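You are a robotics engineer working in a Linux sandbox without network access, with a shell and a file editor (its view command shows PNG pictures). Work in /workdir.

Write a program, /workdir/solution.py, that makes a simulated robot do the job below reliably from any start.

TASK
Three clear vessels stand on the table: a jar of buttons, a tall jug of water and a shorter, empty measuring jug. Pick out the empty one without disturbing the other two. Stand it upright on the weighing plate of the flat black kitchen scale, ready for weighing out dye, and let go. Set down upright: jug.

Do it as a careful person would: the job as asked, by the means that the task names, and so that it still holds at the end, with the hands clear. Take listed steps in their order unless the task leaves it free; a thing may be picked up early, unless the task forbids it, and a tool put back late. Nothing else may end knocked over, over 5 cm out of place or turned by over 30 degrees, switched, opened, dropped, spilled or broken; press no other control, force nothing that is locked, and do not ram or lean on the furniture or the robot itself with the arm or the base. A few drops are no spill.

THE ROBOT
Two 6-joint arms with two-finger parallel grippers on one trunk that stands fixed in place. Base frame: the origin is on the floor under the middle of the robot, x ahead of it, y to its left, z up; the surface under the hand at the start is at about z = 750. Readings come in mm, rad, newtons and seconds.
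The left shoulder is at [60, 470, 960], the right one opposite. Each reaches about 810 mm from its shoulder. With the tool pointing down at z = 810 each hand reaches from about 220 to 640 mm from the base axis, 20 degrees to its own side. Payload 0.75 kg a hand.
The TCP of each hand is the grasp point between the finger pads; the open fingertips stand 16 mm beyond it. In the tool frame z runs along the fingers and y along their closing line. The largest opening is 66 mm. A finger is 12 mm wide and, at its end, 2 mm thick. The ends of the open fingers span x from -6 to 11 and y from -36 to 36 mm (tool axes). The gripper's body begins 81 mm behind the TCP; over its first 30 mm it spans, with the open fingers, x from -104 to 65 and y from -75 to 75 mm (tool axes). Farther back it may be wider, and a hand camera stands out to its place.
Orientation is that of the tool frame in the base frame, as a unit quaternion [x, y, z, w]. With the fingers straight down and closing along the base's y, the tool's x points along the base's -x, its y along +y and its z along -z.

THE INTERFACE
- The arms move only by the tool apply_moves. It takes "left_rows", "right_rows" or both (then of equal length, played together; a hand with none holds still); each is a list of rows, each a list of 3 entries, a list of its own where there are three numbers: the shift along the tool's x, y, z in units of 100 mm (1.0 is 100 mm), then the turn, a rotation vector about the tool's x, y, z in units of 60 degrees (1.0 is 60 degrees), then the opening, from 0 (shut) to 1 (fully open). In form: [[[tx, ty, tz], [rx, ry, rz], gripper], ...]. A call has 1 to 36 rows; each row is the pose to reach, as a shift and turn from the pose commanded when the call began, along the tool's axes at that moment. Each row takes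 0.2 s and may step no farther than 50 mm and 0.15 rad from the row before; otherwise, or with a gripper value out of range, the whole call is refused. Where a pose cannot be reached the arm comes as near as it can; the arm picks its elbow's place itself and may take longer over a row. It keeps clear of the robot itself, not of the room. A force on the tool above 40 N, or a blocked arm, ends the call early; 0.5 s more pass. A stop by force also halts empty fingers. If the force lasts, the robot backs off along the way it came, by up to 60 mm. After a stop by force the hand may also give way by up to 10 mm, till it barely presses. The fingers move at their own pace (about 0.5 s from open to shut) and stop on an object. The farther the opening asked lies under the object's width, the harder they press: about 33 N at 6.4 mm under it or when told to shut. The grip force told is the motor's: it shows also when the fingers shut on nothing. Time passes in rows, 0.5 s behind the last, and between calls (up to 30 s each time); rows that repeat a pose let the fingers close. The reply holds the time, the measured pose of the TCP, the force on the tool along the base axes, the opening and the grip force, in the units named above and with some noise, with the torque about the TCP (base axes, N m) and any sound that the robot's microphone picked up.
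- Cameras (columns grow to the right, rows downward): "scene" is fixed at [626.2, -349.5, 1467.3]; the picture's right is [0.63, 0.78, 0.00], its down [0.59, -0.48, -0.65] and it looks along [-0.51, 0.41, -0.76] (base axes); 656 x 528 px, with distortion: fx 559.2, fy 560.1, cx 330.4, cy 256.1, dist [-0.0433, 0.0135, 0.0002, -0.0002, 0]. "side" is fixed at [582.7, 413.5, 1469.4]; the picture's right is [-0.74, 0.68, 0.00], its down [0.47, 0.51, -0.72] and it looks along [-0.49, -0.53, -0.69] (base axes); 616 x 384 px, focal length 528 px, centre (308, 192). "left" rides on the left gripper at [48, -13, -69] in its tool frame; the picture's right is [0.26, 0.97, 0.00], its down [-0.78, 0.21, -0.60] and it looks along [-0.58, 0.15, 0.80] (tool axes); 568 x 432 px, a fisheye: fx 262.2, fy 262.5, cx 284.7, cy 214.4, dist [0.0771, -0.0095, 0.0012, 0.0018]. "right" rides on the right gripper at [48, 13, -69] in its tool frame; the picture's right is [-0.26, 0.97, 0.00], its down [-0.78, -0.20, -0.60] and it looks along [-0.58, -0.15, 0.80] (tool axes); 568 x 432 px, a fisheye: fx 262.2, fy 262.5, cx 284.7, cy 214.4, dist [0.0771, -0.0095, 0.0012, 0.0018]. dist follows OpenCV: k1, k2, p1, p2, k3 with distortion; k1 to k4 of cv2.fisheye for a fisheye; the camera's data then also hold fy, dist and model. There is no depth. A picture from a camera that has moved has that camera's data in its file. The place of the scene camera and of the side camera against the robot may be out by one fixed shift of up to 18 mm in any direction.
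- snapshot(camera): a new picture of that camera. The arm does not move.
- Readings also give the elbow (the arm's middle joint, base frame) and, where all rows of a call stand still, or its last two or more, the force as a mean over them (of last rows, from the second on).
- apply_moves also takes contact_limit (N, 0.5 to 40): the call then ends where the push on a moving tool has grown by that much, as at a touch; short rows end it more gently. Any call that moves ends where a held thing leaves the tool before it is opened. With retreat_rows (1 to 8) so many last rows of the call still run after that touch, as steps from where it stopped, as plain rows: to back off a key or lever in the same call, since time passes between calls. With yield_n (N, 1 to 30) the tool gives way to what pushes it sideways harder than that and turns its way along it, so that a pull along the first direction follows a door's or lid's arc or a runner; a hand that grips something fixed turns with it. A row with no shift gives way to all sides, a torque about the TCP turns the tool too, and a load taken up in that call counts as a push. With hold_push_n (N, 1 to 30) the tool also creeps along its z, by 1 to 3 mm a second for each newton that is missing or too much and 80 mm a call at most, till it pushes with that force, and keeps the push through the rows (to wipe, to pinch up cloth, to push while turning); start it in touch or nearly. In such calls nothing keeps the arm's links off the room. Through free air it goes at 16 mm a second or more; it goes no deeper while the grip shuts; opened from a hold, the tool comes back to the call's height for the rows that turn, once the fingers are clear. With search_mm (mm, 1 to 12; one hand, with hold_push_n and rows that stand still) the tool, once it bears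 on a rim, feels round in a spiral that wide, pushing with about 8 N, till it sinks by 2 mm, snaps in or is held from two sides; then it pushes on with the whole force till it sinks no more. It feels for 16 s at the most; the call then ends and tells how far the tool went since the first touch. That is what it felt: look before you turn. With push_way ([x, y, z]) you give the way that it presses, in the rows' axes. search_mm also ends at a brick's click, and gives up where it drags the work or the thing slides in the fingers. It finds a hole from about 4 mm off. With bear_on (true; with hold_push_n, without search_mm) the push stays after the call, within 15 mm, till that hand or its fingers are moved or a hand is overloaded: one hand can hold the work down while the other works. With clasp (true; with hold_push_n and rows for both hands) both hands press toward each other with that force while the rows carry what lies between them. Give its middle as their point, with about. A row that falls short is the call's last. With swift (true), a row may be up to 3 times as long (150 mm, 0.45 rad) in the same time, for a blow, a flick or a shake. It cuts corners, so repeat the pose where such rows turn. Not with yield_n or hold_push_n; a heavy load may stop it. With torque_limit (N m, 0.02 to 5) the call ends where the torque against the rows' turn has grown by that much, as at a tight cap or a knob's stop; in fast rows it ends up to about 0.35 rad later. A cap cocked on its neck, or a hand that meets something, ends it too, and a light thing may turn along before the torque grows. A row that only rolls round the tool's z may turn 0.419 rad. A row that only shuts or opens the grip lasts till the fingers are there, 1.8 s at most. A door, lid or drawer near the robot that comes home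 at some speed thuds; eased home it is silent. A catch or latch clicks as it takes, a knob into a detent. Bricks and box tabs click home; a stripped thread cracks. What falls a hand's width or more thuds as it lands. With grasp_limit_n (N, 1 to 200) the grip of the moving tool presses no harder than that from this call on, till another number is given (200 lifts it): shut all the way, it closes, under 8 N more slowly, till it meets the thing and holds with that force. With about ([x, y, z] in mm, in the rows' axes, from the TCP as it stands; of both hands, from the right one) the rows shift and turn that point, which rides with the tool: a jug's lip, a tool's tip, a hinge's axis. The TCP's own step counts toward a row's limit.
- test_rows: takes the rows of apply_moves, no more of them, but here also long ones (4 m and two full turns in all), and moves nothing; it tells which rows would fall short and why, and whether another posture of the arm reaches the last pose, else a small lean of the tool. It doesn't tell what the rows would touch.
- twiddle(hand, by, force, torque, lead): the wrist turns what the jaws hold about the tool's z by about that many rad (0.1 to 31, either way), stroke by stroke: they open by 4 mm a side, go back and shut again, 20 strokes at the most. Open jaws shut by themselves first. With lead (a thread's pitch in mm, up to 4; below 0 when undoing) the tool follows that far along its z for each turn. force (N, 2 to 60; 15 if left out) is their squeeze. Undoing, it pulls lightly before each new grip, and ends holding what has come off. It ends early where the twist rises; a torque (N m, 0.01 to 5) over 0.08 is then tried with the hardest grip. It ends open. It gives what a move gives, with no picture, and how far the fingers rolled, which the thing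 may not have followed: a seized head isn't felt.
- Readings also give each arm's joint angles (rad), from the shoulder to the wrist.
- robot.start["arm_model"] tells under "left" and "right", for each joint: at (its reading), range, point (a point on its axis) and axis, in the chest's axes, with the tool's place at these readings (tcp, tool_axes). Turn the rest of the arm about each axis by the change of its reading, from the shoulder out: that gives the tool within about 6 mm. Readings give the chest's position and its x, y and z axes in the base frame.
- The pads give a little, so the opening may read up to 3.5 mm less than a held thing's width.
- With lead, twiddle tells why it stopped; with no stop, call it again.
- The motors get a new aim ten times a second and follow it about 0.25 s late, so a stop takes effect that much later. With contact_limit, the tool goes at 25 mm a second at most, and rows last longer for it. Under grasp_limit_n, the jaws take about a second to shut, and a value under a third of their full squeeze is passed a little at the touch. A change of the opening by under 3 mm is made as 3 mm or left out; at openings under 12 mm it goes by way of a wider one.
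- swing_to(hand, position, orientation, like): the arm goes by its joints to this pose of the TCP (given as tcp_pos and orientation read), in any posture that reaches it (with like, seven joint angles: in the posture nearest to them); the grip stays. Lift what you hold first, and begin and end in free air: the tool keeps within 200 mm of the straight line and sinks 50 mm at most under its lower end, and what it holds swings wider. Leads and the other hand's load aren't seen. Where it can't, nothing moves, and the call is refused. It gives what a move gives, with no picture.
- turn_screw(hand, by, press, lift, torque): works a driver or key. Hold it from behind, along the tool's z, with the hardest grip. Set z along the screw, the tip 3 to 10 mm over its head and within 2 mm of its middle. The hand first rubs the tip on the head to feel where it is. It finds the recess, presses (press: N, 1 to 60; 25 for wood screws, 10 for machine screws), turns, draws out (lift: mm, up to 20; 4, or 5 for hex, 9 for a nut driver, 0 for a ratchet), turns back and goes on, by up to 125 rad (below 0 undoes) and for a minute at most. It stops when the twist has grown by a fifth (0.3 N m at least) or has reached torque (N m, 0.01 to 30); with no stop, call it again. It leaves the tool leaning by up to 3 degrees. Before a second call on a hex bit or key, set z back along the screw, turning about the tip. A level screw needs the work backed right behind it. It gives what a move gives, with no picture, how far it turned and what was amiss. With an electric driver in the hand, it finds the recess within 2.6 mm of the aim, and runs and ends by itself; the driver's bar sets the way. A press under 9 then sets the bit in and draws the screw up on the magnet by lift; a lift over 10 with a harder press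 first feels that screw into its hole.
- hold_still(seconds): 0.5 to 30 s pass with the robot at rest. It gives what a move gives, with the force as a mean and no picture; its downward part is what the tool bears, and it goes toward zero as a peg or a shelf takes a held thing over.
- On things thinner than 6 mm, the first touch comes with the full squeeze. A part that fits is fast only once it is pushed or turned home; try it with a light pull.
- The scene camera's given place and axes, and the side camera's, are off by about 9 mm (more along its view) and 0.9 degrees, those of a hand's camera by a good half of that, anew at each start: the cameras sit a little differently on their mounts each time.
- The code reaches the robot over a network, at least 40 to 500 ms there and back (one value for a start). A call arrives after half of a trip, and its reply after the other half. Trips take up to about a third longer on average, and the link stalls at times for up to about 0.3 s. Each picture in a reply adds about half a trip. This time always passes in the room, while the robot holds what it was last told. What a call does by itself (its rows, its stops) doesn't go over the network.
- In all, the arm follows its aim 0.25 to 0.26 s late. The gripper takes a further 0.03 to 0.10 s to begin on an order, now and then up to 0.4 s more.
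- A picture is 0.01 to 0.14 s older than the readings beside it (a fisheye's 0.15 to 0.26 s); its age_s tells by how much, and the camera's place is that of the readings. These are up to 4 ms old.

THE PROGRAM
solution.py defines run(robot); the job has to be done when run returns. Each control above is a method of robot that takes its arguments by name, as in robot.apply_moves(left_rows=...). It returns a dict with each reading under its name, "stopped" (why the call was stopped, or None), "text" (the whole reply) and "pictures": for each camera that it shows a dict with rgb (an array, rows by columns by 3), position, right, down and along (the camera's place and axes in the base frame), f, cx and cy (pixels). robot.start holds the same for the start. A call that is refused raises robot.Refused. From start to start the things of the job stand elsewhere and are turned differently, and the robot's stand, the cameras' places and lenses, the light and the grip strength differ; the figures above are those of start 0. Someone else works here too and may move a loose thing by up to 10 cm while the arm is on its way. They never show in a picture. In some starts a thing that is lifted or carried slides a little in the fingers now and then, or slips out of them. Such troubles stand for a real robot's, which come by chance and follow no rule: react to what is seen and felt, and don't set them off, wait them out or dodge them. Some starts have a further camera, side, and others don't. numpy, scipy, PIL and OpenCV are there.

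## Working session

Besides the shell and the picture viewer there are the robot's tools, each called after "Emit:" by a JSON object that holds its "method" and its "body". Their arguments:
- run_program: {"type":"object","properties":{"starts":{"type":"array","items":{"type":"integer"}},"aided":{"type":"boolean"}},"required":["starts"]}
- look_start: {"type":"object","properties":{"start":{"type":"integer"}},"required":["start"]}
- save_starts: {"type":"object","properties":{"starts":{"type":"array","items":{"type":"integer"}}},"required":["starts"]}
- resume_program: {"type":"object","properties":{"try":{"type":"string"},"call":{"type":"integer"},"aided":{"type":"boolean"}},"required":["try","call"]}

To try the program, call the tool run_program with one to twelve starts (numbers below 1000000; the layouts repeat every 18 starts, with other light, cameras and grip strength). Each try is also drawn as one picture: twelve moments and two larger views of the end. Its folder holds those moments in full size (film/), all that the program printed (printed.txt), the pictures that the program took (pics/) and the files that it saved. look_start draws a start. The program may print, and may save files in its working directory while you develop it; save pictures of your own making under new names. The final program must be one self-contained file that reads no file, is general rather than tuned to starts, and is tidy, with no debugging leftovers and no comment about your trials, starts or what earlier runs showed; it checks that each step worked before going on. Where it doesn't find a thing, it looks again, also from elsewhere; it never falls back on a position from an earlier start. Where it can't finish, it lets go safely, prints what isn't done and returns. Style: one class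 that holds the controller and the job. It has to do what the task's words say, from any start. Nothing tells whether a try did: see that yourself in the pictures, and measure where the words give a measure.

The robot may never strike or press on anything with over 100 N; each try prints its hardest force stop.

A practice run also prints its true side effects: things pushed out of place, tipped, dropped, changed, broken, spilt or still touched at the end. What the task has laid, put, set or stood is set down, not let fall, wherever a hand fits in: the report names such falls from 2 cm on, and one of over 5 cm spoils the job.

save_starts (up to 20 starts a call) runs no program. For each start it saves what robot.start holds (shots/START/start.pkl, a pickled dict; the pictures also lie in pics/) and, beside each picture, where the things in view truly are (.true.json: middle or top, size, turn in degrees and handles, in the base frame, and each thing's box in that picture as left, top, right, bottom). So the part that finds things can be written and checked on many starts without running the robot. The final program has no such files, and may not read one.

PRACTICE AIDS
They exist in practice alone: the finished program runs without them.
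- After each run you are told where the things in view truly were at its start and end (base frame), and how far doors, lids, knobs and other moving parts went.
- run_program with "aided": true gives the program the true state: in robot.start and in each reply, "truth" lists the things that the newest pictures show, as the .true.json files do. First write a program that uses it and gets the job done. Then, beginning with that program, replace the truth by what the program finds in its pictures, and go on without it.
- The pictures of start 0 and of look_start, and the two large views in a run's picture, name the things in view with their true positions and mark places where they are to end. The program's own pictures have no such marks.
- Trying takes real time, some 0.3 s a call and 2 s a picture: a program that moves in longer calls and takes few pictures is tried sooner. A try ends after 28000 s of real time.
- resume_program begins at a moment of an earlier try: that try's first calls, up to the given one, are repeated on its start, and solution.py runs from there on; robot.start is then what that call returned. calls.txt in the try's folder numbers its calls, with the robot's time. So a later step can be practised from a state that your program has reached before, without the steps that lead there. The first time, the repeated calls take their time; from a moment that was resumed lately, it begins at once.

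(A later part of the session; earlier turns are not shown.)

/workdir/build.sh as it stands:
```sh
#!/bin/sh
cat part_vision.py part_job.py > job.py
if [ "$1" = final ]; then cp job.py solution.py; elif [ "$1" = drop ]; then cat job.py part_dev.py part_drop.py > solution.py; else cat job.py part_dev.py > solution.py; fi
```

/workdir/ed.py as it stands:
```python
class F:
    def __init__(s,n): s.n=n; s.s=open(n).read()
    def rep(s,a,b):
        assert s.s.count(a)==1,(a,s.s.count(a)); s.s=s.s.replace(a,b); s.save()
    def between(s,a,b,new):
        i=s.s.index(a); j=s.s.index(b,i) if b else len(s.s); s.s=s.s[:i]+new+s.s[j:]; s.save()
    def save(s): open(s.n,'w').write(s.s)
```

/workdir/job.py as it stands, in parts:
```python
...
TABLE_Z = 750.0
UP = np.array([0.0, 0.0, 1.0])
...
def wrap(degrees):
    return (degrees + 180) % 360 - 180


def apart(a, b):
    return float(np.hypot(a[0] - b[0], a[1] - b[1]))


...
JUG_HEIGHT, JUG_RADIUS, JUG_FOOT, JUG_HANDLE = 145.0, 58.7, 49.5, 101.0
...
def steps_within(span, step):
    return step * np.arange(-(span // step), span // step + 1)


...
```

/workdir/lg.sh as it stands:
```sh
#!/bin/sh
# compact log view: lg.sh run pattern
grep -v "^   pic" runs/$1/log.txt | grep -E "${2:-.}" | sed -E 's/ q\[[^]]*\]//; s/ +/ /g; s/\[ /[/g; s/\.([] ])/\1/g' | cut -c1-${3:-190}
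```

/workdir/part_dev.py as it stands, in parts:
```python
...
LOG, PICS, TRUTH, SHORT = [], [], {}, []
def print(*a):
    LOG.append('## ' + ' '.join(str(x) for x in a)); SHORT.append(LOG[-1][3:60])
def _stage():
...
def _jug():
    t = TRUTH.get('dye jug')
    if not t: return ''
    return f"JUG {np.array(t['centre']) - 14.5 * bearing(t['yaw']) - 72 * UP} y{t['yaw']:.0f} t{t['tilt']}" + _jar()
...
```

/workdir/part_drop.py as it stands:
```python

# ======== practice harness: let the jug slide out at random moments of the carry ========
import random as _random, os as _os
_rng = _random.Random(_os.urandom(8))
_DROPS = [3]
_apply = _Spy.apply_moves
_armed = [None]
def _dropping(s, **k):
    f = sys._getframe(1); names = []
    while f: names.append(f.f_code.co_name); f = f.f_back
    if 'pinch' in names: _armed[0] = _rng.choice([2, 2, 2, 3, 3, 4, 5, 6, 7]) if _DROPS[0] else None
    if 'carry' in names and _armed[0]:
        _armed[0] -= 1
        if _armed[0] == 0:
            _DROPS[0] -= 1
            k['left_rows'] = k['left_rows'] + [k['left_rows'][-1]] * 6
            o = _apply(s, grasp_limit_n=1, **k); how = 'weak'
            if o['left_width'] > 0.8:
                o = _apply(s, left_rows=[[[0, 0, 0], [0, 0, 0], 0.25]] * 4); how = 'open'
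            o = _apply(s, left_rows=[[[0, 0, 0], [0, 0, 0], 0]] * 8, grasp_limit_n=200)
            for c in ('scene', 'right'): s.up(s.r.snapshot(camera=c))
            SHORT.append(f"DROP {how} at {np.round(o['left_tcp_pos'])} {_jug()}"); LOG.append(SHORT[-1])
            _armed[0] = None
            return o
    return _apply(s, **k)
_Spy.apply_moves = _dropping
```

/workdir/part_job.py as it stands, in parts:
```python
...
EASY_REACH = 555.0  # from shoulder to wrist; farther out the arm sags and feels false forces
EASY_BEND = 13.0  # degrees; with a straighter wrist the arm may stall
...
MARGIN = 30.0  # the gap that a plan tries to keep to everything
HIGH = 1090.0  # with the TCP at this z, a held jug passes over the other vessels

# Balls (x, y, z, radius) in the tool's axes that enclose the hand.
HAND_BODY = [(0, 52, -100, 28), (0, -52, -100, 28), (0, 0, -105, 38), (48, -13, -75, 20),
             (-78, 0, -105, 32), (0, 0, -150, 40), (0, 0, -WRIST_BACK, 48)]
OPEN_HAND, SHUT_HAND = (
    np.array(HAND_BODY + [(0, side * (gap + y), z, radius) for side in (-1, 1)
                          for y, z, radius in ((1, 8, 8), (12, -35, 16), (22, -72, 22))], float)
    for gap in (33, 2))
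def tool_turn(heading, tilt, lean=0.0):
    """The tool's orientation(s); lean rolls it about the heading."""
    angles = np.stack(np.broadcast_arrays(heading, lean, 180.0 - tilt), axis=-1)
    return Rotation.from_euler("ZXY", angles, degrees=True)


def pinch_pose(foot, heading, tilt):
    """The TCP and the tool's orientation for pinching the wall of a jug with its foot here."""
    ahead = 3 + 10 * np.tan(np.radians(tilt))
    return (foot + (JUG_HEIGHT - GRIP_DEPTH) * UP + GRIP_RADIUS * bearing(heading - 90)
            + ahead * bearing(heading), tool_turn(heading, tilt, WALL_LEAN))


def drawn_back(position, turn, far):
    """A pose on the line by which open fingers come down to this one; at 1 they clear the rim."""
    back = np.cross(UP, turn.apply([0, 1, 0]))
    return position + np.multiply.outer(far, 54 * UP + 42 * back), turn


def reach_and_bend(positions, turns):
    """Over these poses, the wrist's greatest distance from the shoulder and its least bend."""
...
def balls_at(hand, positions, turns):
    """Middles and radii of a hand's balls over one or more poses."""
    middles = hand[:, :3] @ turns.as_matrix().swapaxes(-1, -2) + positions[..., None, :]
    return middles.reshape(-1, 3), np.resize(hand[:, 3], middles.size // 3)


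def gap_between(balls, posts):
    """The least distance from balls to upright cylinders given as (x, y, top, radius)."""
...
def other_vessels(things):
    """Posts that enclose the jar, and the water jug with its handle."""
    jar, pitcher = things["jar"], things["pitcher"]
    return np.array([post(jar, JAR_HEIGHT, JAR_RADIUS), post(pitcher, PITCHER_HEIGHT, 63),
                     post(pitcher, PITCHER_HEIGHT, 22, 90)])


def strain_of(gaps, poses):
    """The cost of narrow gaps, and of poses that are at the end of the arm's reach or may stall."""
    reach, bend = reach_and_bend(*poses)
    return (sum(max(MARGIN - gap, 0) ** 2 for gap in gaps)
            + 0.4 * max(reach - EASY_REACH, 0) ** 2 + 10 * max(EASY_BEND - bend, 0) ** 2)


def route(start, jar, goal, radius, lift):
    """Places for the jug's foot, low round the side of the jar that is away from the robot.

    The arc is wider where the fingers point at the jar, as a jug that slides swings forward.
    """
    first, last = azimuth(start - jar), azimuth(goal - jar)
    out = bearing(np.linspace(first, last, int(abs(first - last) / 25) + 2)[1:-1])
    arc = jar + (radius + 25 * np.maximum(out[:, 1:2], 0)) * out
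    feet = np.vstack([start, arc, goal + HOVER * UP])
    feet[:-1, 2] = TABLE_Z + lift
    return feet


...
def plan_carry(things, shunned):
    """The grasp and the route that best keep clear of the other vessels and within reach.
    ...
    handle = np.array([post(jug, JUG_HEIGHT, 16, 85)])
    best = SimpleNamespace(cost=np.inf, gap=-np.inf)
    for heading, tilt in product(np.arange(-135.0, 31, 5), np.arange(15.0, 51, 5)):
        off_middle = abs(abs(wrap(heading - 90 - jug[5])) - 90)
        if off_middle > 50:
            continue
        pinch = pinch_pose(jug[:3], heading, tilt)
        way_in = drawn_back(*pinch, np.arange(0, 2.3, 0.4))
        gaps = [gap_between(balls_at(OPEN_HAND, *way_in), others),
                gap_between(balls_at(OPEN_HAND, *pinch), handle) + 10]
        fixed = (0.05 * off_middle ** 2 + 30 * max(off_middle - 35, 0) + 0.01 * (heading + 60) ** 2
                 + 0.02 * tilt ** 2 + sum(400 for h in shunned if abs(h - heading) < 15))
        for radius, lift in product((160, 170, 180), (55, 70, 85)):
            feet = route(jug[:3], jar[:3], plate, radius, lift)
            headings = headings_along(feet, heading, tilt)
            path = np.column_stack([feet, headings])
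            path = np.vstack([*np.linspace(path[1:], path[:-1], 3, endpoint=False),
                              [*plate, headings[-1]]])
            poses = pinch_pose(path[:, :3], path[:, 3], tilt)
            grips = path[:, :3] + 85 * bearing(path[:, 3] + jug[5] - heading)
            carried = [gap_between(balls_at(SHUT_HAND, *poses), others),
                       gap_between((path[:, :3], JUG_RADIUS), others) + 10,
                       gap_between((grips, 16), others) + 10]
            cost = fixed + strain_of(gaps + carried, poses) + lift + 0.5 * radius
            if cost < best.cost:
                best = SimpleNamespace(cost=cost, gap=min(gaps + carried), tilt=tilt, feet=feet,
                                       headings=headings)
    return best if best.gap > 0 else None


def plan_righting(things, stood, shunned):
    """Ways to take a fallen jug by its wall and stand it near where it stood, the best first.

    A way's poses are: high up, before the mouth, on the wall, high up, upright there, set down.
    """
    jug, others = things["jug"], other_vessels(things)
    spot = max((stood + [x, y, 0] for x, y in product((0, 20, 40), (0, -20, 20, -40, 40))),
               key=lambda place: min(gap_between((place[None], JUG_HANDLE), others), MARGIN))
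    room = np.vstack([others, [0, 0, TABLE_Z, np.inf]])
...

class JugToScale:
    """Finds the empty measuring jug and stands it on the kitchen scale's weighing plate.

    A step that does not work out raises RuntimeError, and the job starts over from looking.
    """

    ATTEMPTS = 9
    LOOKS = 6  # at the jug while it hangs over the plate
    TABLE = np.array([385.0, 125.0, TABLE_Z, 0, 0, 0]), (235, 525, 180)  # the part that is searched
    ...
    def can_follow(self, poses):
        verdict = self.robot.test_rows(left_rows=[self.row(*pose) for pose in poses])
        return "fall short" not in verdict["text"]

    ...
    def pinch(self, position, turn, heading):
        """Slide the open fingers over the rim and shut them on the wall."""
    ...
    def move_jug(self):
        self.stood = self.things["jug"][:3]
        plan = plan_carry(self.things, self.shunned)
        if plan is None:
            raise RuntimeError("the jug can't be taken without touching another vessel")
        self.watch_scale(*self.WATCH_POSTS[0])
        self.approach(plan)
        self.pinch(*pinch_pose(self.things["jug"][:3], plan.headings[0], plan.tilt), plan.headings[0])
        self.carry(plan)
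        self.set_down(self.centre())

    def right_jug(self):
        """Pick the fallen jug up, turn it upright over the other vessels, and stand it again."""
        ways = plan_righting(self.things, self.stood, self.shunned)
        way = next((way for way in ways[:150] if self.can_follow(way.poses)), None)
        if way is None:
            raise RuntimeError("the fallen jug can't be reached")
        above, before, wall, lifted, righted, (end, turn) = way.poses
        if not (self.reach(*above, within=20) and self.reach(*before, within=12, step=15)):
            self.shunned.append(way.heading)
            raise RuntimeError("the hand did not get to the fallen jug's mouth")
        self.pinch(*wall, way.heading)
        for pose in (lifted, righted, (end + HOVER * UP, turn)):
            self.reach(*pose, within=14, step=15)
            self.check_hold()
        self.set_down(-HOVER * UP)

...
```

```bash
cd /workdir && for r in 024_start229 025_start126; do echo == $r; ./lg.sh $r . 175 | grep -v "view_from\|find \[" | head -28; done
```

```text
== 024_start229
55.7 l set_grip n3 [201 216 1090] e[-0.8 -0.3 1 ] r[-0.2 0.4 0.1] F[0 -5 -2] w0.0 g16.3 JUG [305.4 175 757 ] y-20 t37 
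58.2 l set_grip n3 [200 216 1091] e[-0.1 0.1 -0.1] r[-0.1 0.2 0.1] F[2 3 -3] w66.0 g0.0 JUG [305.4 175 757 ] y-20 t37 
 find_fallen [31.4s] v1 0.53 [273 204 28 21] | v3 0.52 [245 225 29 24] | v0 0.52 [275 234 30 22]
 fit_together [0.1s] jug [285.7 208.9 781.5 28.4 21 -1.7] jar [344.1 39.9 750.7 -0 -0 -2 ] pitcher [344.2 418.6 749.3 -0 0.1 -1.1] scale [325.6 -140.8 749.4 0.1 -0 -0.9]
 plan_righting [0.5s] 694 ways
 can_follow [0.0s] True
95.8 l reach n6 [331 183 1090] e[1 0.4 4.9] r[-0.2 -0.1 0.6] F[1 -1 7] w66.0 g0.1 JUG [305.4 175 757 ] y-20 t37 
98.4 l reach n10 [331 183 971] e[0.3 -1.1 0.7] r[0.2 -0 -0.2] F[1 -1 6] w66.0 g0.0 JUG [305.4 175 757 ] y-20 t37 
102.4 l pinch n12 [348 202 895] e[-0.5 -1.8 0.4] r[0.1 0 -0.6] F[1 -2 6] w66.0 g0.2 JUG [305.4 175 757 ] y-20 t37 
104.0 l pinch.set_grip n3 [347 201 896] e[0.6 0.6 -0.7] r[0 0.1 -0.4] F[0 -2 8] w4.8 g21.0 JUG [305.1 178.6 757 ] y-27 t34 
107.6 l reach n15 [348 202 1090] e[0.6 -1.5 -16.2] r[1.5 1.1 0.8] F[0 1 -11] w3.8 g20.8 JUG [309.5 174.2 934 ] y-21 t33 
108.8 l reach n3 [348 202 1090] e[0.1 -0.6 -2.9] r[0.3 0.3 -0.1] F[1 -1 -10] w3.8 g21.1 JUG [309.7 174.7 948 ] y-23 t31 
111.2 l reach n9 [278 283 1090] e[-0.6 2.7 7.7] r[-0.9 -0.6 -0.2] F[6 -7 6] w3.5 g21.2 JUG [262 229.4 979 ] y-26 t6 
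114.6 l reach n14 [278 283 912] e[2.4 -1.8 5.9] r[-1.3 -1 0.3] F[0 -1 6] w3.5 g20.7 JUG [268.9 226.1 799 ] y-25 t6 
115.8 l set_down n3 [281 281 908] e[-0.9 0 0.4] r[0.2 0.1 -0.1] F[0 3 1] w3.5 g21.1 JUG [267.9 226.1 790 ] y-25 t6 
117.0 l set_down n3 [281 281 898] e[0.3 0 0.1] r[0.3 -0.3 -0.2] F[-2 -2 5] w3.5 g21.1 JUG [269 226.4 780 ] y-26 t6 
118.3 l set_down n3 [281 281 888] e[0.2 0.8 0.1] r[-0.1 -0.2 0.5] F[0 -1 5] w3.5 g20.5 JUG [270.9 227.1 770 ] y-25 t6 
119.5 l set_down n3 [281 281 882] e[0.8 -0.7 1.4] r[0.1 0.2 -0.1] F[-2 -3 4] w3.5 g20.7 JUG [269.9 226.1 765 ] y-25 t6 
120.5 l set_down n2 [281 281 879] e[0.8 0.4 -0.7] r[-0 -0.2 0 ] F[0 -1 5] w3.5 g21.0 JUG [270.9 227.1 760 ] y-25 t6 
121.5 l set_down n2 [281 281 875] e[0 0.4 0.1] r[-0 -0.2 0 ] F[-1 -0 4] w3.5 g20.9 JUG [269.9 227.1 757 ] y-25 t6 
122.5 l set_down n2 [281 281 871] e[0.8 -0.8 3.7] r[-0.4 -0.3 0 ] F[-3 5 11] w3.8 g20.9 JUG [270 226.4 756 ] y-26 t6 
123.5 l set_down n2 [281 281 870] e[1.4 -1.7 3.9] r[-0.6 -0.4 -0 ] F[-7 8 19] w3.8 g21.2 JUG [271 225.4 756 ] y-26 t6 
124.5 l set_down n2 [281 281 870] e[1.8 -2.4 3.7] r[-0.7 -0.6 0.2] F[-6 13 22] w4.0 g21.3 JUG [271 224.4 756 ] y-26 t6 
126.1 l withdraw n5 [282 278 886] e[-7.7 6.5 -19.9] r[2.4 2.5 -0.3] F[3 2 -8] w66.0 g0.0 JUG [268.7 225.7 750 ] y-23 t0 
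127.9 l withdraw.reach n6 [282 278 934] e[-0.8 0.6 -1 ] r[-0.1 0.2 0.1] F[3 0 -10] w66.0 g0.1 JUG [268.7 225.7 750 ] y-23 t0 
129.4 l withdraw.reach n5 [234 291 999] e[1.5 1 0.7] r[0 -0.3 -0.1] F[4 -1 -9] w66.0 g0.1 JUG [268.7 225.7 750 ] y-23 t0 
 fit_together [0.1s] jug [269.6 224.5 750 0.1 -0.2 -21.7] jar [340.6 37.9 751 -0 -0 2.5] pitcher [342.9 418.1 749.8 -0.1 0.1 -1.6] scale [318 -143.6 749.4 0 0.1 -0.8]
 plan_carry [0.7s] tilt 40.0 h [-30 -52 -60 -61 -64 -68 -73 -78 -83 -89] gap 35 reach 0 bend 0 lift 85.0 rad 160 cost 223
== 025_start126
59.9 l set_grip n3 [282 240 1083] e[0.9 1 0.6] r[-0 -0.1 0.3] F[1 -1 -5] w0.0 g23.4 JUG [287.4 167.5 750 ] y174 t0 
61.5 l set_grip n3 [283 240 1084] e[0.2 0.1 0.4] r[-0 -0.1 -0.1] F[2 -2 -3] w66.0 g0.1 JUG [287.4 167.5 750 ] y174 t0 
 fit_together [0.1s] jug [291.8 167.3 750.5 0.1 -0.1 172.9] jar [344.3 42 751.9 -0 -0 7.1] pitcher [344.9 423.1 749.1 -0.1 0.1 1 ] scale [323.7 -138.3 748.5 -0 0.1 -0.5]
 plan_carry [0.6s] tilt 45.0 h [-25 -47 -56 -57 -60 -65 -70 -75 -81 -87] gap 18 reach 0 bend 0 lift 85.0 rad 170 cost 433
92.8 r watch_scale.reach n2 [397 -288 1057] e[-1.2 -1.5 -1.5] r[0.1 0.4 0.1] F[-13 -5 -8] w66.0 g0.1 JUG [287.4 167.5 750 ] y174 t0 
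95.8 l approach.reach n11 [197 150 994] e[1.1 -0.8 5.4] r[-0.3 0.4 0.7] F[1 -1 7] w66.0 g0.0 JUG [287.4 167.5 750 ] y174 t0 
 jug_under_hand [0.7s] [287.7 165 750.5 0.1 -0.1 172.9]
98.5 l approach.reach n4 [227 135 948] e[-1.6 -1.9 -0.4] r[0.1 -0.1 -0.2] F[-2 -3 8] w66.0 g0.0 JUG [287.4 167.5 750 ] y174 t0 
 jug_under_hand [0.7s] [290.8 167 750.5 0.1 -0.1 172.9]
104.3 l pinch n13 [280 111 875] e[-1.3 4.1 -2.9] r[0.9 -0 -0.2] F[-5 11 3] w66.0 g0.1 JUG [287.4 167.5 750 ] y174 t0 
105.4 l pinch n2 [280 111 875] e[0.3 -0.9 -1.1] r[-0.2 -0 -0.1] F[-5 11 5] w66.0 g0.1 JUG [287.4 167.5 750 ] y174 t0 
107.1 l pinch.set_grip n3 [280 110 874] e[0.6 -0.9 0.2] r[-0.1 0 0.1] F[-4 13 3] w9.2 g29.7 JUG [285.4 164.5 752 ] y174 t2 
109.2 l carry.reach n7 [280 111 960] e[-1 2.4 -16.2] r[1.4 0.9 0.3] F[2 0 -12] w9.2 g30.0 JUG [283.4 169.7 823 ] y175 t3 
110.5 l carry.reach n3 [280 111 960] e[-0.1 -0.3 -0.9] r[0.2 0.1 -0.1] F[2 0 -12] w9.2 g30.0 JUG [285.4 166.7 837 ] y175 t2 
112.6 l carry.reach n7 [312 190 960] e[-1 -3.4 5.5] r[-0.5 0.2 0.1] F[8 -14 -2] w8.8 g30.0 JUG [336.9 233.4 842 ] y153 t2 
114.5 l carry.reach n6 [379 179 960] e[-2.8 1.8 7.3] r[-1.4 -0.9 -0.1] F[-12 6 -4] w8.8 g29.9 JUG [411.6 223.3 844 ] y143 t3 
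116.6 l carry.reach n7 [438 133 960] e[1.9 1.4 0.9] r[0.2 0.4 -0.1] F[-12 9 -3] w8.8 g30.3 JUG [474.6 178.3 839 ] y143 t2 
118.5 l carry.reach n6 [469 71 960] e[2 -0.9 -1.9] r[0.2 0.1 0.3] F[-12 10 -2] w8.8 g30.2 JUG [507.1 111.7 836 ] y140 t2 
120.3 l carry.reach n6 [470 5 960] e[0.1 1.1 -0.3] r[0.4 0.1 0.1] F[-16 16 -4] w8.8 g29.7 JUG [510.3 44.7 838 ] y135 t2 
122.2 l carry.reach n6 [453 -56 960] e[-0.6 0.5 -2.5] r[0.1 -0.1 -0.2] F[-16 19 -4] w8.8 g30.0 JUG [496.3 -21.1 836 ] y130 t2 
124.3 l carry.reach n6 [413 -106 960] e[2.1 -0.7 1.8] r[-0 -0.1 0.1] F[-16 23 -5] w8.8 g30.3 JUG [461.3 -77.9 840 ] y125 t2 
126.2 l carry.reach n6 [355 -138 960] e[0.5 -0.1 -6.5] r[0.5 -0.1 -0.2] F[8 -12 4] w8.8 g29.7 JUG [404 -112.7 833 ] y119 t2 
128.1 l carry.reach n6 [287 -155 937] e[-0.7 1.2 -20.2] r[2.2 0.7 -0 ] F[14 -27 -4] w8.8 g30.1 JUG [337.7 -132.3 796 ] y113 t2 
129.4 l carry.reach n3 [287 -155 937] e[-1.3 -0.8 -1.5] r[-0.1 -0.1 -0 ] F[13 -26 -4] w8.8 g30.1 JUG [337.7 -136.3 814 ] y113 t2 
 fit_together [0.1s] scale [323.9 -145 748.4 0 -0 -0.4] jug [345.7 -144.6 815.6 -0.5 -0.7 112.7]
 held_jug_and_plate [2.2s] off [3.9 0.5 49.3] tip [-0.5 -0.7]
133.7 l set_down n3 [282 -156 925] e[0.8 0 6.2] r[-0.5 -0.2 -0.1] F[9 -22 -1] w8.8 g30.3 JUG [334.7 -137.3 810 ] y113 t3 
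135.0 l set_down n3 [282 -156 921] e[0.8 -0.2 9.2] r[-0.8 -0.2 0.2] F[5 -11 0] w8.8 g30.1 JUG [333.7 -137.3 809 ] y113 t3 
```

Emit:
{"method": "resume_program", "body": {"try": "021_start222", "call": 34, "aided": true}}

```text
start 222: the program ran to its end; ended at 449 s after 484 calls; force stops 0; side effects: none; picture: runs/026_start222/film.png
truly, at the start (base frame, mm): dye jug middle [335.0, 247.0, 822.0], turned 177.0 degrees; kitchen scale pan top [338.0, -140.0, 768.0], turned -90.0 degrees; lid middle [340.0, 40.0, 917.0], turned -90.0 degrees; button jar middle [340.0, 40.0, 832.0], turned -90.0 degrees; button middle [328.0, 19.0, 757.0], turned -160.0 degrees; kitchen scale middle [320.0, -140.0, 759.0], turned -90.0 degrees; water jug middle [364.0, 420.0, 855.0], turned 0.0 degrees; button middle [316.0, 40.0, 757.0], turned 150.0 degrees; button middle [352.0, 19.0, 757.0], turned -110.0 degrees; row counter reset key middle [459.0, 180.0, 771.0], slid to -0.0 (shut 0.0, open 2.0); button middle [328.0, 61.0, 757.0], turned 100.0 degrees; row counter count key middle [459.0, 214.0, 771.0], slid to -0.0 (shut 0.0, open 2.0); button middle [340.0, 40.0, 757.0], turned 0.0 degrees; button middle [352.0, 61.0, 757.0], turned 50.0 degrees; button middle [365.0, 40.0, 757.0], turned -60.0 degrees; kitchen scale tare button middle [234.0, -195.0, 769.0], slid to -0.0 (shut 0.0, open 2.0)
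truly, at the end (base frame, mm): dye jug middle [339.0, -125.0, 840.0], turned 85.0 degrees; kitchen scale pan top [338.0, -140.0, 768.0], turned -90.0 degrees; lid middle [340.0, 39.0, 917.0], turned -89.0 degrees; warp beam middle [533.0, -238.0, 764.0], turned to -0.0 degrees (shut 0.0, open -14.0); kitchen scale middle [320.0, -140.0, 759.0], turned -90.0 degrees; kitchen scale tare button middle [234.0, -195.0, 769.0], slid to -0.0 (shut 0.0, open 2.0); grooved heddle bar middle [633.0, -263.0, 781.0], turned 166.0 degrees; button jar middle [340.0, 39.0, 832.0], turned -89.0 degrees; water jug middle [364.0, 420.0, 855.0], turned 0.0 degrees; warp thread middle [676.0, -306.0, 773.0]; warp thread middle [677.0, -300.0, 773.0]; warp thread middle [678.0, -296.0, 773.0]; warp thread middle [680.0, -290.0, 773.0]; warp thread middle [679.0, -312.0, 773.0]; warp thread middle [681.0, -285.0, 773.0]; warp thread middle [683.0, -280.0, 773.0]
truly, parts that move: row counter reset key slides from 0 (shut) to 2 (open) mm: -0 at the start, -0 to -0 on the way, -0 at the end; row counter count key slides from 0 (shut) to 2 (open) mm: -0 at the start, -0 to -0 on the way, -0 at the end; kitchen scale tare button slides from 0 (shut) to 2 (open) mm: -0 at the start, -0 to -0 on the way, -0 at the end; warp beam turns from 0 (shut) to -14 (open) degrees: -0 at the start, -0 to -0 on the way, -0 at the end; warp beam wing nut turns from 0 (shut) to 180 (open) degrees: 0 at the start, 0 to 0 on the way, 0 at the end
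Setback: the fallen jug can't be reached. / Setback: the fallen jug can't be reached. / Done: the empty jug stands on the weighing plate. / TRUE JUG [ 337.7 -139.4  768. ] y85 t0 JAR[ 0. -1.  0.]t0 pan [338.0, -140.0, 768.0]
```

Emit:
{"method": "resume_program", "body": {"try": "021_start232", "call": 54, "aided": true}}

```text
start 232: the program ran to its end; ended at 263 s after 82 calls; force stops 0; side effects: none; picture: runs/027_start232/film.png
truly, at the start (base frame, mm): dye jug middle [251.0, 241.0, 822.0], turned -91.0 degrees; kitchen scale pan top [388.0, -140.0, 768.0], turned -90.0 degrees; lid middle [390.0, 40.0, 917.0], turned -90.0 degrees; water jug middle [414.0, 420.0, 855.0], turned 0.0 degrees; button jar middle [390.0, 40.0, 832.0], turned -90.0 degrees; kitchen scale middle [370.0, -140.0, 759.0], turned -90.0 degrees; row counter count key middle [509.0, 214.0, 771.0], slid to -0.0 (shut 0.0, open 2.0); button middle [378.0, 19.0, 757.0], turned -160.0 degrees; button middle [402.0, 19.0, 757.0], turned -110.0 degrees; row counter reset key middle [509.0, 180.0, 771.0], slid to -0.0 (shut 0.0, open 2.0); button middle [366.0, 40.0, 757.0], turned 150.0 degrees; kitchen scale tare button middle [284.0, -195.0, 769.0], slid to -0.0 (shut 0.0, open 2.0); row counter middle [520.0, 200.0, 759.0], turned -90.0 degrees; button middle [390.0, 40.0, 757.0], turned 0.0 degrees; red yarn sample card middle [530.0, 390.0, 751.0], turned -92.0 degrees; button middle [415.0, 40.0, 757.0], turned -60.0 degrees
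truly, at the end (base frame, mm): dye jug middle [388.0, -159.0, 840.0], turned -87.0 degrees; kitchen scale pan top [388.0, -140.0, 768.0], turned -90.0 degrees; lid middle [390.0, 40.0, 917.0], turned -90.0 degrees; warp beam middle [583.0, -238.0, 764.0], turned to -0.0 degrees (shut 0.0, open -14.0); kitchen scale middle [370.0, -140.0, 759.0], turned -90.0 degrees; kitchen scale tare button middle [284.0, -195.0, 769.0], slid to -0.0 (shut 0.0, open 2.0); grooved heddle bar middle [683.0, -263.0, 781.0], turned 166.0 degrees; water jug middle [414.0, 420.0, 855.0], turned 0.0 degrees; button jar middle [390.0, 40.0, 832.0], turned -90.0 degrees; warp thread middle [726.0, -306.0, 773.0]; warp thread middle [727.0, -300.0, 773.0]; warp thread middle [728.0, -296.0, 773.0]; warp thread middle [729.0, -312.0, 773.0]; warp thread middle [730.0, -290.0, 773.0]; warp thread middle [731.0, -285.0, 773.0]; warp thread middle [733.0, -280.0, 773.0]
truly, parts that move: row counter count key slides from 0 (shut) to 2 (open) mm: -0 at the start, -0 to -0 on the way, -0 at the end; row counter reset key slides from 0 (shut) to 2 (open) mm: -0 at the start, -0 to -0 on the way, -0 at the end; kitchen scale tare button slides from 0 (shut) to 2 (open) mm: -0 at the start, -0 to -0 on the way, -0 at the end; warp beam wing nut turns from 0 (shut) to 180 (open) degrees: 0 at the start, 0 to 0 on the way, 0 at the end; warp beam turns from 0 (shut) to -14 (open) degrees: -0 at the start, -0 to -0 on the way, -0 at the end
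Done: the empty jug stands on the weighing plate. / TRUE JUG [ 387.2 -144.5  768. ] y-87 t0 pan [388.0, -140.0, 768.0]
```

Emit:
{"method": "resume_program", "body": {"try": "021_start230", "call": 48, "aided": true}}

```text
start 230: the program ran to its end; ended at 290 s after 94 calls; force stops 0; side effects: none; picture: runs/028_start230/film.png
truly, at the start (base frame, mm): dye jug middle [345.0, 279.0, 822.0], turned -60.0 degrees; kitchen scale pan top [388.0, -90.0, 768.0], turned -90.0 degrees; lid middle [390.0, 90.0, 917.0], turned -90.0 degrees; water jug middle [414.0, 470.0, 855.0], turned 0.0 degrees; button jar middle [390.0, 90.0, 832.0], turned -90.0 degrees; kitchen scale middle [370.0, -90.0, 759.0], turned -90.0 degrees; button middle [378.0, 69.0, 757.0], turned -160.0 degrees; button middle [402.0, 69.0, 757.0], turned -110.0 degrees; kitchen scale tare button middle [284.0, -145.0, 769.0], slid to -0.0 (shut 0.0, open 2.0); button middle [366.0, 90.0, 757.0], turned 150.0 degrees; button middle [390.0, 90.0, 757.0], turned 0.0 degrees; button middle [414.0, 90.0, 757.0], turned -60.0 degrees; button middle [378.0, 111.0, 757.0], turned 100.0 degrees; button middle [402.0, 111.0, 757.0], turned 50.0 degrees; row counter count key middle [509.0, 264.0, 771.0], slid to -0.0 (shut 0.0, open 2.0); red yarn sample card middle [530.0, 440.0, 751.0], turned -92.0 degrees
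truly, at the end (base frame, mm): dye jug middle [393.0, -107.0, 840.0], turned -72.0 degrees; kitchen scale pan top [388.0, -90.0, 768.0], turned -90.0 degrees; lid middle [390.0, 90.0, 917.0], turned -89.0 degrees; warp beam middle [583.0, -188.0, 764.0], turned to -0.0 degrees (shut 0.0, open -14.0); kitchen scale middle [370.0, -90.0, 759.0], turned -90.0 degrees; kitchen scale tare button middle [284.0, -145.0, 769.0], slid to -0.0 (shut 0.0, open 2.0); grooved heddle bar middle [683.0, -212.0, 781.0], turned 166.0 degrees; button jar middle [390.0, 90.0, 832.0], turned -89.0 degrees; warp thread middle [726.0, -256.0, 773.0]; warp thread middle [727.0, -250.0, 773.0]; warp thread middle [728.0, -246.0, 773.0]; warp thread middle [729.0, -262.0, 773.0]; warp thread middle [730.0, -240.0, 773.0]; warp thread middle [731.0, -235.0, 773.0]; warp thread middle [732.0, -269.0, 773.0]; warp thread middle [733.0, -230.0, 773.0]
truly, parts that move: kitchen scale tare button slides from 0 (shut) to 2 (open) mm: -0 at the start, -0 to -0 on the way, -0 at the end; row counter count key slides from 0 (shut) to 2 (open) mm: -0 at the start, -0 to 1.1 on the way, -0 at the end; warp beam wing nut turns from 0 (shut) to 180 (open) degrees: 0 at the start, 0 to 0 on the way, 0 at the end; warp beam turns from 0 (shut) to -14 (open) degrees: -0 at the start, -0 to -0 on the way, -0 at the end; row counter reset key slides from 0 (shut) to 2 (open) mm: -0 at the start, -0 to -0 on the way, -0 at the end
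Done: the empty jug stands on the weighing plate. / TRUE JUG [388.5 -93.2 768. ] y-72 t0 pan [388.0, -90.0, 768.0]
```

```bash
cd /workdir && for r in 026_start222 027_start232 028_start230; do echo == $r; ./lg.sh $r . 150 | grep -v "view_from\|find \[\|set_down\|withdraw.reach" | uniq -c | sed '/plan_carry/q' | cut -c6-; done
```

```text
== 026_start222
 1 67.5 l set_grip n3 [360 186 1102] e[-0.5 -0.8 1.5] r[-0.3 -0.1 0.3] F[5 -3 -4] w0.0 g22.4 JUG [333 152.1 726 ] y106 t86 
 1 69.3 l set_grip n3 [360 185 1104] e[-0.3 -0.4 0.4] r[0.1 0 -0.5] F[5 -6 -2] w65.9 g0.0 JUG [333 152.1 726 ] y106 t86 
 1  find_fallen [32.6s] v4 0.70 [398 167 24 -82] | v1 0.69 [365 182 25 -80] | v0 0.60 [388 208 25 -78] | v3 0.42 [409 159 24 -81]
 1  fit_together [0.1s] jug [396.2 173.5 803.2 22.4 -82.2 -6.1] jar [336.5 39.5 750.5 0 -0 2.1] pitcher [331.4 422.4 749.3 0 0 4.3] scale [315.8 -134 749
 1  plan_righting [0.5s] 327 ways
50  can_follow [0.0s] False
 1 ## Setback: the fallen jug can't be reached.
 1 152.2 l withdraw n5 [293 211 1162] e[-0.9 -0.2 0.3] r[-0.1 -0.3 -0.2] F[-11 12 -16] w65.9 g0.1 JUG [333 152.1 726 ] y106 t86 
 1  find_fallen [32.0s] v4 0.73 [398 168 24 -82] | v1 0.64 [365 182 25 -80] | v0 0.55 [390 208 25 -77] | v3 0.41 [409 159 24 -80]
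 1  fit_together [0.1s] jug [396.8 172.4 803.1 22.7 -82.4 -9.8] jar [337.1 38 750.3 0 -0 0.2] pitcher [331.6 422 749.3 0.1 -0 -1.4] scale [317.6 -135.5 7
 1  plan_righting [0.5s] 325 ways
50  can_follow [0.0s] False
 1 ## Setback: the fallen jug can't be reached.
 1 234.5 l withdraw n5 [286 212 1162] e[0.1 -1 1.1] r[0 0 0] F[-11 12 -16] w65.9 g0.1 JUG [333 152.1 726 ] y106 t86 
 1  find_fallen [32.0s] v4 0.72 [397 168 24 -82] | v1 0.66 [365 183 25 -80] | v0 0.53 [390 210 24 -77] | v3 0.42 [411 157 24 -81]
 1  fit_together [0.2s] jug [387.6 166.8 803.3 21.5 -82.3 -6.4] jar [327.6 34.9 751.9 0 0 -8.9] pitcher [325.3 416 749 0 0 3.6] scale [304 -141.3 748.4 -
 1  plan_righting [0.5s] 338 ways
78  can_follow [0.0s] False
 1  can_follow [0.0s] True
 1 298.7 l reach n12 [213 139 1090] e[1.3 -1.5 0.8] r[-0.1 -0.1 0.1] F[2 1 4] w65.9 g0.1 JUG [333 152.1 726 ] y106 t86 
 1 302.6 l reach n15 [213 139 886] e[0.1 -0.2 0.8] r[-0.1 -0.5 0.1] F[0 -5 6] w65.9 g0.1 JUG [333 152.1 726 ] y106 t86 
 1 306.7 l pinch n12 [266 183 845] e[-0.2 -1.6 0 ] r[0.2 -0 0.1] F[-0 -5 4] w65.9 g0.1 JUG [333 152.1 726 ] y106 t86 
 1 308.6 l pinch.set_grip n3 [266 181 845] e[1 0.5 0.2] r[-0.5 -0.7 0.3] F[-2 1 7] w6.3 g33.0 JUG [334.2 150.1 726 ] y107 t86 JAR[0 -1 0]t0 
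 1 312.9 l reach n18 [266 183 1090] e[1.2 -4.5 -19 ] r[3.2 2 -0.9] F[-1 0 -11] w4.5 g33.1 JUG [324 146.8 943 ] y102 t80 JAR[0 -1 0]t0 
 1 314.3 l reach n3 [266 183 1090] e[1.1 -0 0.3] r[0.2 0.2 0 ] F[1 0 -10] w4.5 g32.8 JUG [326 148.8 965 ] y102 t81 JAR[0 -1 0]t0 
 1 318.6 l reach n17 [359 282 1090] e[-0.7 5.7 10.9] r[-2.2 -0.7 0.5] F[-21 7 -13] w4.3 g33.2 JUG [356 222.6 971 ] y154 t7 JAR[0 -1 0]t0 
 1 322.2 l reach n14 [359 282 912] e[3.9 -2 5.3] r[-0.9 -0.7 0.2] F[3 -1 5] w4.3 g32.6 JUG [357.9 218.4 786 ] y153 t6 JAR[0 -1 0]t0 
 1 330.5 l withdraw n5 [363 280 897] e[-2.9 -0.1 -16.1] r[0.3 1.3 0.1] F[-9 4 -3] w65.9 g0.0 JUG [358.7 211 750 ] y151 t0 JAR[0 -1 0]t0 
 1  fit_together [0.1s] jug [350.9 209.7 750.9 0.2 -0.1 151 ] jar [335.3 37.2 750.5 0 -0 1.5] pitcher [329.4 419.8 749.1 -0 0.1 -0.9] scale [316.5 -139.5
 1  plan_carry [0.7s] tilt 45.0 h [-30 -52 -58 -62 -66 -71 -76 -82 -87] gap 29 reach 0 bend 0 lift 85.0 rad 170 cost 221
== 027_start232
 1 87.4 l set_grip n3 [190 281 1087] e[-0.1 0.5 0.6] r[-0.1 0.2 0 ] F[0 -1 -7] w0.0 g16.2 JUG [301.3 222.5 740 ] y-91 t86 
 1 89.0 l set_grip n3 [190 281 1087] e[-0.1 -0.1 0.5] r[-0.2 -0.2 0 ] F[4 -3 -2] w65.8 g0.1 JUG [301.3 222.5 740 ] y-91 t86 
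 1  find_fallen [30.8s] v4 0.61 [229 199 -5 86] | v3 0.48 [237 229 -4 87] | v1 0.38 [248 209 -9 86]
 1  fit_together [0.1s] jug [238 217.5 802 -3.8 85.7 0.3] jar [396.7 41.5 751.3 0 0 3.6] pitcher [403.4 416.9 749 -0 -0 0.6] scale [379.5 -134.9 748.8 -0
 1  plan_righting [0.5s] 462 ways
 1  can_follow [0.0s] True
 1 130.8 l reach n11 [401 219 1090] e[-0.8 -1 -1.6] r[0.6 0.1 0.2] F[-18 5 -6] w65.8 g0.0 JUG [301.3 222.5 740 ] y-91 t86 
 1 134.4 l reach n15 [401 219 889] e[4.8 -3.4 5.3] r[-0.4 -0.3 -0.2] F[2 -1 5] w65.8 g0.1 JUG [301.3 222.5 740 ] y-91 t86 
 1 138.7 l pinch n12 [354 174 841] e[0.2 1.3 -0.8] r[-0.1 -0.3 -0.1] F[2 0 5] w65.8 g0.1 JUG [300.3 219.5 740 ] y-91 t86 
 1 140.3 l pinch.set_grip n3 [355 175 840] e[-1.5 -0.3 -0.9] r[0.3 0.5 0.2] F[-2 1 4] w5.4 g21.1 JUG [296 211.5 736 ] y-86 t86 
 1 144.6 l reach n18 [354 174 1090] e[1.9 1.8 -19.1] r[1 1.8 -0.2] F[1 -1 -8] w3.8 g20.9 JUG [299.7 210.4 956 ] y-85 t79 
 1 145.8 l reach n3 [354 174 1090] e[1.8 -0.2 -0.2] r[0.1 -0 0.2] F[2 -0 -8] w3.8 g20.9 JUG [301 207.5 973 ] y-86 t77 
 1 149.7 l reach n16 [202 177 1090] e[-5.8 -2 7.4] r[-0.8 -1.5 0 ] F[4 -10 2] w3.7 g21.1 JUG [253 218.2 961 ] y-102 t12 
 1 153.1 l reach n14 [202 177 912] e[1.1 -0 7.8] r[-1 -0.6 0.3] F[-3 -1 5] w3.7 g20.6 JUG [266.5 219.3 790 ] y-100 t14 
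 1 163.9 l withdraw n5 [203 174 899] e[1.1 16.6 -27.7] r[4.1 2.3 2 ] F[-2 -7 -9] w65.4 g0.1 JUG [280 221.2 763 ] y-102 t16 
 1  fit_together [0.1s] jug [294.2 202 750.3 0.2 -0.3 -105.5] jar [395.1 38.5 751.1 -0 0 -0.3] pitcher [396.7 418.6 748.9 0 0.1 -0.4] scale [375 -141.2 7
 1  plan_carry [0.6s] tilt 50.0 h [-100 -78 -56 -53 -56 -60 -65 -70 -75 -81] gap 20 reach 0 bend 0 lift 85.0 rad 162 cost 399
== 028_start230
 1 91.2 l set_grip n3 [401 259 1104] e[-0.1 0.2 1.3] r[-0.1 -0.1 -0.3] F[-0 -0 -9] w0.0 g22.4 JUG [370.4 225.9 744 ] y-43 t86 
 1 93.0 l set_grip n3 [401 259 1105] e[0.7 0.4 0.8] r[-0.2 -0.2 0.3] F[6 -0 -1] w65.9 g0.1 JUG [370.4 225.9 744 ] y-43 t86 
 1  find_fallen [32.0s] v4 0.50 [424 261 57 -62] | v1 0.47 [423 263 57 -63] | v0 0.43 [423 299 54 -63]
 1  fit_together [0.1s] jug [430.5 267.6 802 56.5 -64.2 -3.8] jar [392.5 88.3 751.9 -0 -0 -8.3] pitcher [393.9 466.6 749.3 -0.2 0.1 -0.8] scale [373.5 -9
 1  plan_righting [0.5s] 255 ways
 3  can_follow [0.0s] False
 1  can_follow [0.0s] True
 1 137.5 l reach n20 [281 155 1090] e[0.8 -0.9 5 ] r[-0.8 0 0.5] F[1 -3 6] w65.9 g0.1 JUG [370.4 225.9 744 ] y-43 t86 
 1 141.4 l reach n16 [281 155 882] e[0.6 0.8 7.5] r[0.3 -0.4 -0.4] F[0 0 4] w65.9 g0.1 JUG [370.4 225.9 744 ] y-43 t86 left hand out of reach, approached
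 1 145.9 l pinch n12 [354 185 865] e[0.7 -1.7 -0.3] r[-0.1 0.1 -0 ] F[-0 -5 5] w65.9 g0.0 JUG [370.4 225.9 744 ] y-43 t86 
 1 147.7 l pinch.set_grip n3 [354 183 865] e[0.2 1 -1.7] r[0.1 0 0.1] F[0 -3 3] w3.5 g31.9 JUG [372.6 227.1 746 ] y-44 t84 
 1 151.9 l reach n17 [354 185 1090] e[2.1 -1.8 -15.8] r[1.9 1 -0 ] F[1 3 -11] w3.1 g32.3 JUG [375.9 225.3 954 ] y-51 t84 
 1 153.3 l reach n3 [354 185 1090] e[-0.6 2.2 -2.3] r[0.5 0.1 0.1] F[2 1 -10] w3.1 g32.1 JUG [373.9 227.3 967 ] y-51 t84 
 1 157.3 l reach n16 [486 307 1090] e[-3.8 1.7 10.4] r[-2.3 -0.8 -0.4] F[-19 4 -13] w2.3 g32.3 JUG [436.5 277.5 988 ] y-2 t13 
 1 160.9 l reach n14 [486 307 912] e[5.9 0.5 5.4] r[0 -0.5 0.3] F[4 1 5] w2.3 g32.3 JUG [446.5 277.5 804 ] y-2 t11 
 1 180.6 l withdraw n5 [495 305 878] e[-15.1 6 -33.7] r[1.9 4.2 -1.7] F[2 -0 -3] w65.9 g0.1 JUG [446.6 278.5 751 ] y6 t0 
 1  fit_together [0.1s] jug [450 275 749.9 0.1 -0 4.5] jar [394 87.7 752 -0 -0 -5.6] pitcher [396 467.6 749.3 -0.1 0.1 -0.2] scale [375.4 -92.8 748.8 0 -
 1  plan_carry [0.6s] tilt 40.0 h [-25 -47 -55 -60 -65 -71 -76 -83] gap 29 reach 0 bend 0 lift 85.0 rad 160 cost 253
```

```bash
cd /workdir && python - <<'EOF'
from ed import F
f=F('part_job.py')
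f.rep('''HIGH = 1090.0  # with the TCP at this z, a held jug passes over the other vessels
''','''HIGH = 1090.0  # with the TCP at this z, a held jug passes over the other vessels
SAG = 0.08  # the part of its tip that a fallen jug loses as it hangs in the fingers
BASE_PLATE = [-4825.0, 0.0, 790.0, 5000.0]  # the robot's own, as a post with a nearly straight edge
''')
f.between('def plan_righting(','class JugToScale:','''def free_spot(things, near):
    """The nearest place at which the jug can stand, whichever way its handle points."""
    posts = np.vstack([other_vessels(things), BASE_PLATE])
    return min((near + [x, y, 0] for x, y in product(steps_within(60, 10), repeat=2)),
               key=lambda spot: apart(spot, near)
               + 10 * max(15 - gap_between((spot[None], JUG_HANDLE), posts), 0))


def plan_righting(things, spot, shunned):
    """Ways to take a fallen jug by its wall and stand it on a spot, the best first.

    A way's poses are: high up, before the mouth, on the wall, high up, upright there, set down.
    """
    jug = things["jug"]
    posts = np.vstack([other_vessels(things), BASE_PLATE, [0, 0, TABLE_Z, np.inf]])
    tipped, sagged = (Rotation.from_rotvec([*part * jug[3:5], 0], degrees=True) for part in (1, SAG))
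    ways = []
    for heading, tilt, roll in product(range(-180, 180, 10), (-50, -35, -20, 20, 35, 50), (0, 180)):
        offset, turn = pinch_pose(-8 * UP, heading, tilt)
        turn *= Rotation.from_euler("z", roll, degrees=True)
        wall, facing = jug[:3] + tipped.apply(offset), tipped * turn
        before = wall - 80 * facing.apply(UP)
        gap = gap_between(balls_at(OPEN_HAND, np.linspace(wall, before, 4), facing), posts)
        for swing in range(-90, 91, 30):
            swung = Rotation.from_euler("z", swing, degrees=True) * sagged
            end = spot + swung.apply(offset)
            gaps = [gap, gap_between(balls_at(OPEN_HAND, end, swung * turn), posts)]
            if min(gaps) < 0:
                continue
            places = np.array([before, before, wall, wall, end, end])
            places[[0, 3, 4], 2] = HIGH
            turns = Rotation.concatenate([facing] * 4 + [swung * turn] * 2)
            twist = np.degrees((turns * tool_turn(-30, 20).inv()).magnitude().max())
            cost = (strain_of(gaps, (places, turns)) + 0.03 * twist ** 2 + abs(swing)
                    + sum(400 for h in shunned if abs(wrap(h - heading)) < 25))
            ways.append(SimpleNamespace(cost=cost, heading=heading, poses=list(zip(places, turns))))
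    return sorted(ways, key=lambda way: way.cost)


''')
f.rep('''        ways = plan_righting(self.things, self.stood, self.shunned)
        way = next((way for way in ways[:150] if self.can_follow(way.poses)), None)''','''        ways = plan_righting(self.things, free_spot(self.things, self.stood), self.shunned)
        way = next((way for way in ways if self.can_follow(way.poses)), None)''')
f.rep('''                 + 0.02 * tilt ** 2 + sum(400 for h in shunned if abs(h - heading) < 15))''','''                 + 0.02 * tilt ** 2 + sum(400 for h in shunned if abs(h - heading) < 15)
                 + strain_of(gaps, way_in))''')
f.rep('strain_of(gaps + carried, poses)','strain_of(carried, poses)')
f.rep('''        self.pinch(*pinch_pose(self.things["jug"][:3], plan.headings[0], plan.tilt), plan.headings[0])''','''        heading = plan.headings[0]
        self.pinch(*pinch_pose(self.things["jug"][:3], heading, plan.tilt), heading)''')
EOF
./build.sh; awk 'length>100' job.py; cat > plans1.py <<'EOF'
import glob,re,numpy as np, job as N, solution_v24 as O
np.set_printoptions(suppress=True, precision=0, linewidth=220)
seen=set(); n=0
for f in sorted(glob.glob('runs/01[2-6]*/log.txt')+glob.glob('runs/02*/log.txt')):
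    for l in open(f):
        if 'fit_together' in l and 'pitcher' in l:
            T={k:np.array(v.split(),float) for k,v in re.findall(r'(\w+) \[([^\]]*)\]',l.split('s]',1)[1])}
            key=tuple((T['jug'][[0,1,5]]/15).round())
            if key in seen or T['jug'][2]>756 or np.hypot(*T['jug'][3:5])>3 or T['jug'][1]>330: continue
            seen.add(key); a,b=O.plan_carry(T,[]),N.plan_carry(T,[]); n+=1
            d=lambda p: p and (p.tilt,p.headings[0],round(p.gap))
            if d(a)!=d(b):
                bend=a and O.reach_and_bend(*O.drawn_back(*O.pinch_pose(T['jug'][:3],a.headings[0],a.tilt),np.arange(0,2.3,.4)))
                print(f[5:-8],T['jug'][[0,1,5]],*(np.array(d(p),float) if p else None for p in (a,b)),np.array(bend))
print(n)
EOF
python plans1.py
```

```text
    tipped, sagged = (Rotation.from_rotvec([*part * jug[3:5], 0], degrees=True) for part in (1, SAG))
020_start216 [510. -37. -76.] [  50. -115.    7.] [ 35. -75.   1.] [580.  68.]
020_start216 [508. -40. -75.] [  50. -120.   15.] [ 35. -75.   1.] [598.  75.]
020_start218 [332.  80. 120.] [ 40. -65.  38.] [ 45. -50.  36.] [358.   7.]
42
```

```bash
cd /workdir && python - <<'EOF'
from ed import F
f=F('part_job.py')
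f.between('def strain_of(','def route(','''def strain_of(gaps, reach, bend):
    """The cost of narrow gaps, of a long reach and of a nearly straight wrist."""
    return (sum(max(MARGIN - gap, 0) ** 2 for gap in gaps)
            + 0.4 * max(reach - EASY_REACH, 0) ** 2 + 10 * max(EASY_BEND - bend, 0) ** 2)


''')
f.rep('''abs(h - heading) < 15)
                 + strain_of(gaps, way_in))''','''abs(h - heading) < 15))''')
f.rep('''        gaps = [gap_between(balls_at(OPEN_HAND, *way_in), others),''','''        first_bend = reach_and_bend(*way_in)[1]
        gaps = [gap_between(balls_at(OPEN_HAND, *way_in), others),''')
f.rep('''            cost = fixed + strain_of(carried, poses) + lift + 0.5 * radius
''','''            reach, bend = reach_and_bend(*poses)
            cost = fixed + strain_of(gaps + carried, reach, min(bend, first_bend)) + lift + radius / 2
''')
f.rep('''            cost = (strain_of(gaps, (places, turns)) + 0.03 * twist ** 2 + abs(swing)''','''            cost = (strain_of(gaps, *reach_and_bend(places, turns)) + 0.03 * twist ** 2 + abs(swing)''')
f.rep('''    tipped, sagged = (Rotation.from_rotvec([*part * jug[3:5], 0], degrees=True) for part in (1, SAG))
''','''    tip = np.radians([*jug[3:5], 0])
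    tipped, sagged = Rotation.from_rotvec(tip), Rotation.from_rotvec(SAG * tip)
''')
f.rep('''            cost = fixed + strain_of(gaps + carried, reach, min(bend, first_bend)) + lift + radius / 2
''','''            cost = (fixed + strain_of(gaps + carried, reach, min(bend, first_bend))
                    + lift + 0.5 * radius)
''')
f=F('part_drop.py')
f.rep('_DROPS = [3]','_DROPS = [6]\nJugToScale.ATTEMPTS = 12')
f.rep('[2, 2, 2, 3, 3, 4, 5, 6, 7]','[1, 2, 2, 2, 3, 3, 4, 5]')
f.rep('''            _armed[0] = None
            return o''','''            _armed[0] = None
            if TRUTH['dye jug']['tilt'] > 5: _DROPS[0] = 0
            return o''')
f.rep('''SHORT.append(f"DROP {how} at {np.round(o['left_tcp_pos'])} {_jug()}"); LOG.append(SHORT[-1])''','''LOG.append(f"DROP {how} at {np.round(o['left_tcp_pos'])} {_jug()}"); SHORT.append(f"DROP t{TRUTH['dye jug']['tilt']}")''')
f=F('part_dev.py')
f.rep("SHORT.append(LOG[-1][3:60])","SHORT.extend([] if 'slipped' in LOG[-1] and SHORT and SHORT[-1].startswith('DROP') else [LOG[-1][3:60].replace('Setback: ', '')])")
EOF
./build.sh drop; awk 'length>100' job.py; python plans1.py; python -c "import solution"
```

```text
020_start218 [332.  80. 120.] [ 40. -65.  38.] [ 45. -50.  36.] [358.   7.]
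42
```

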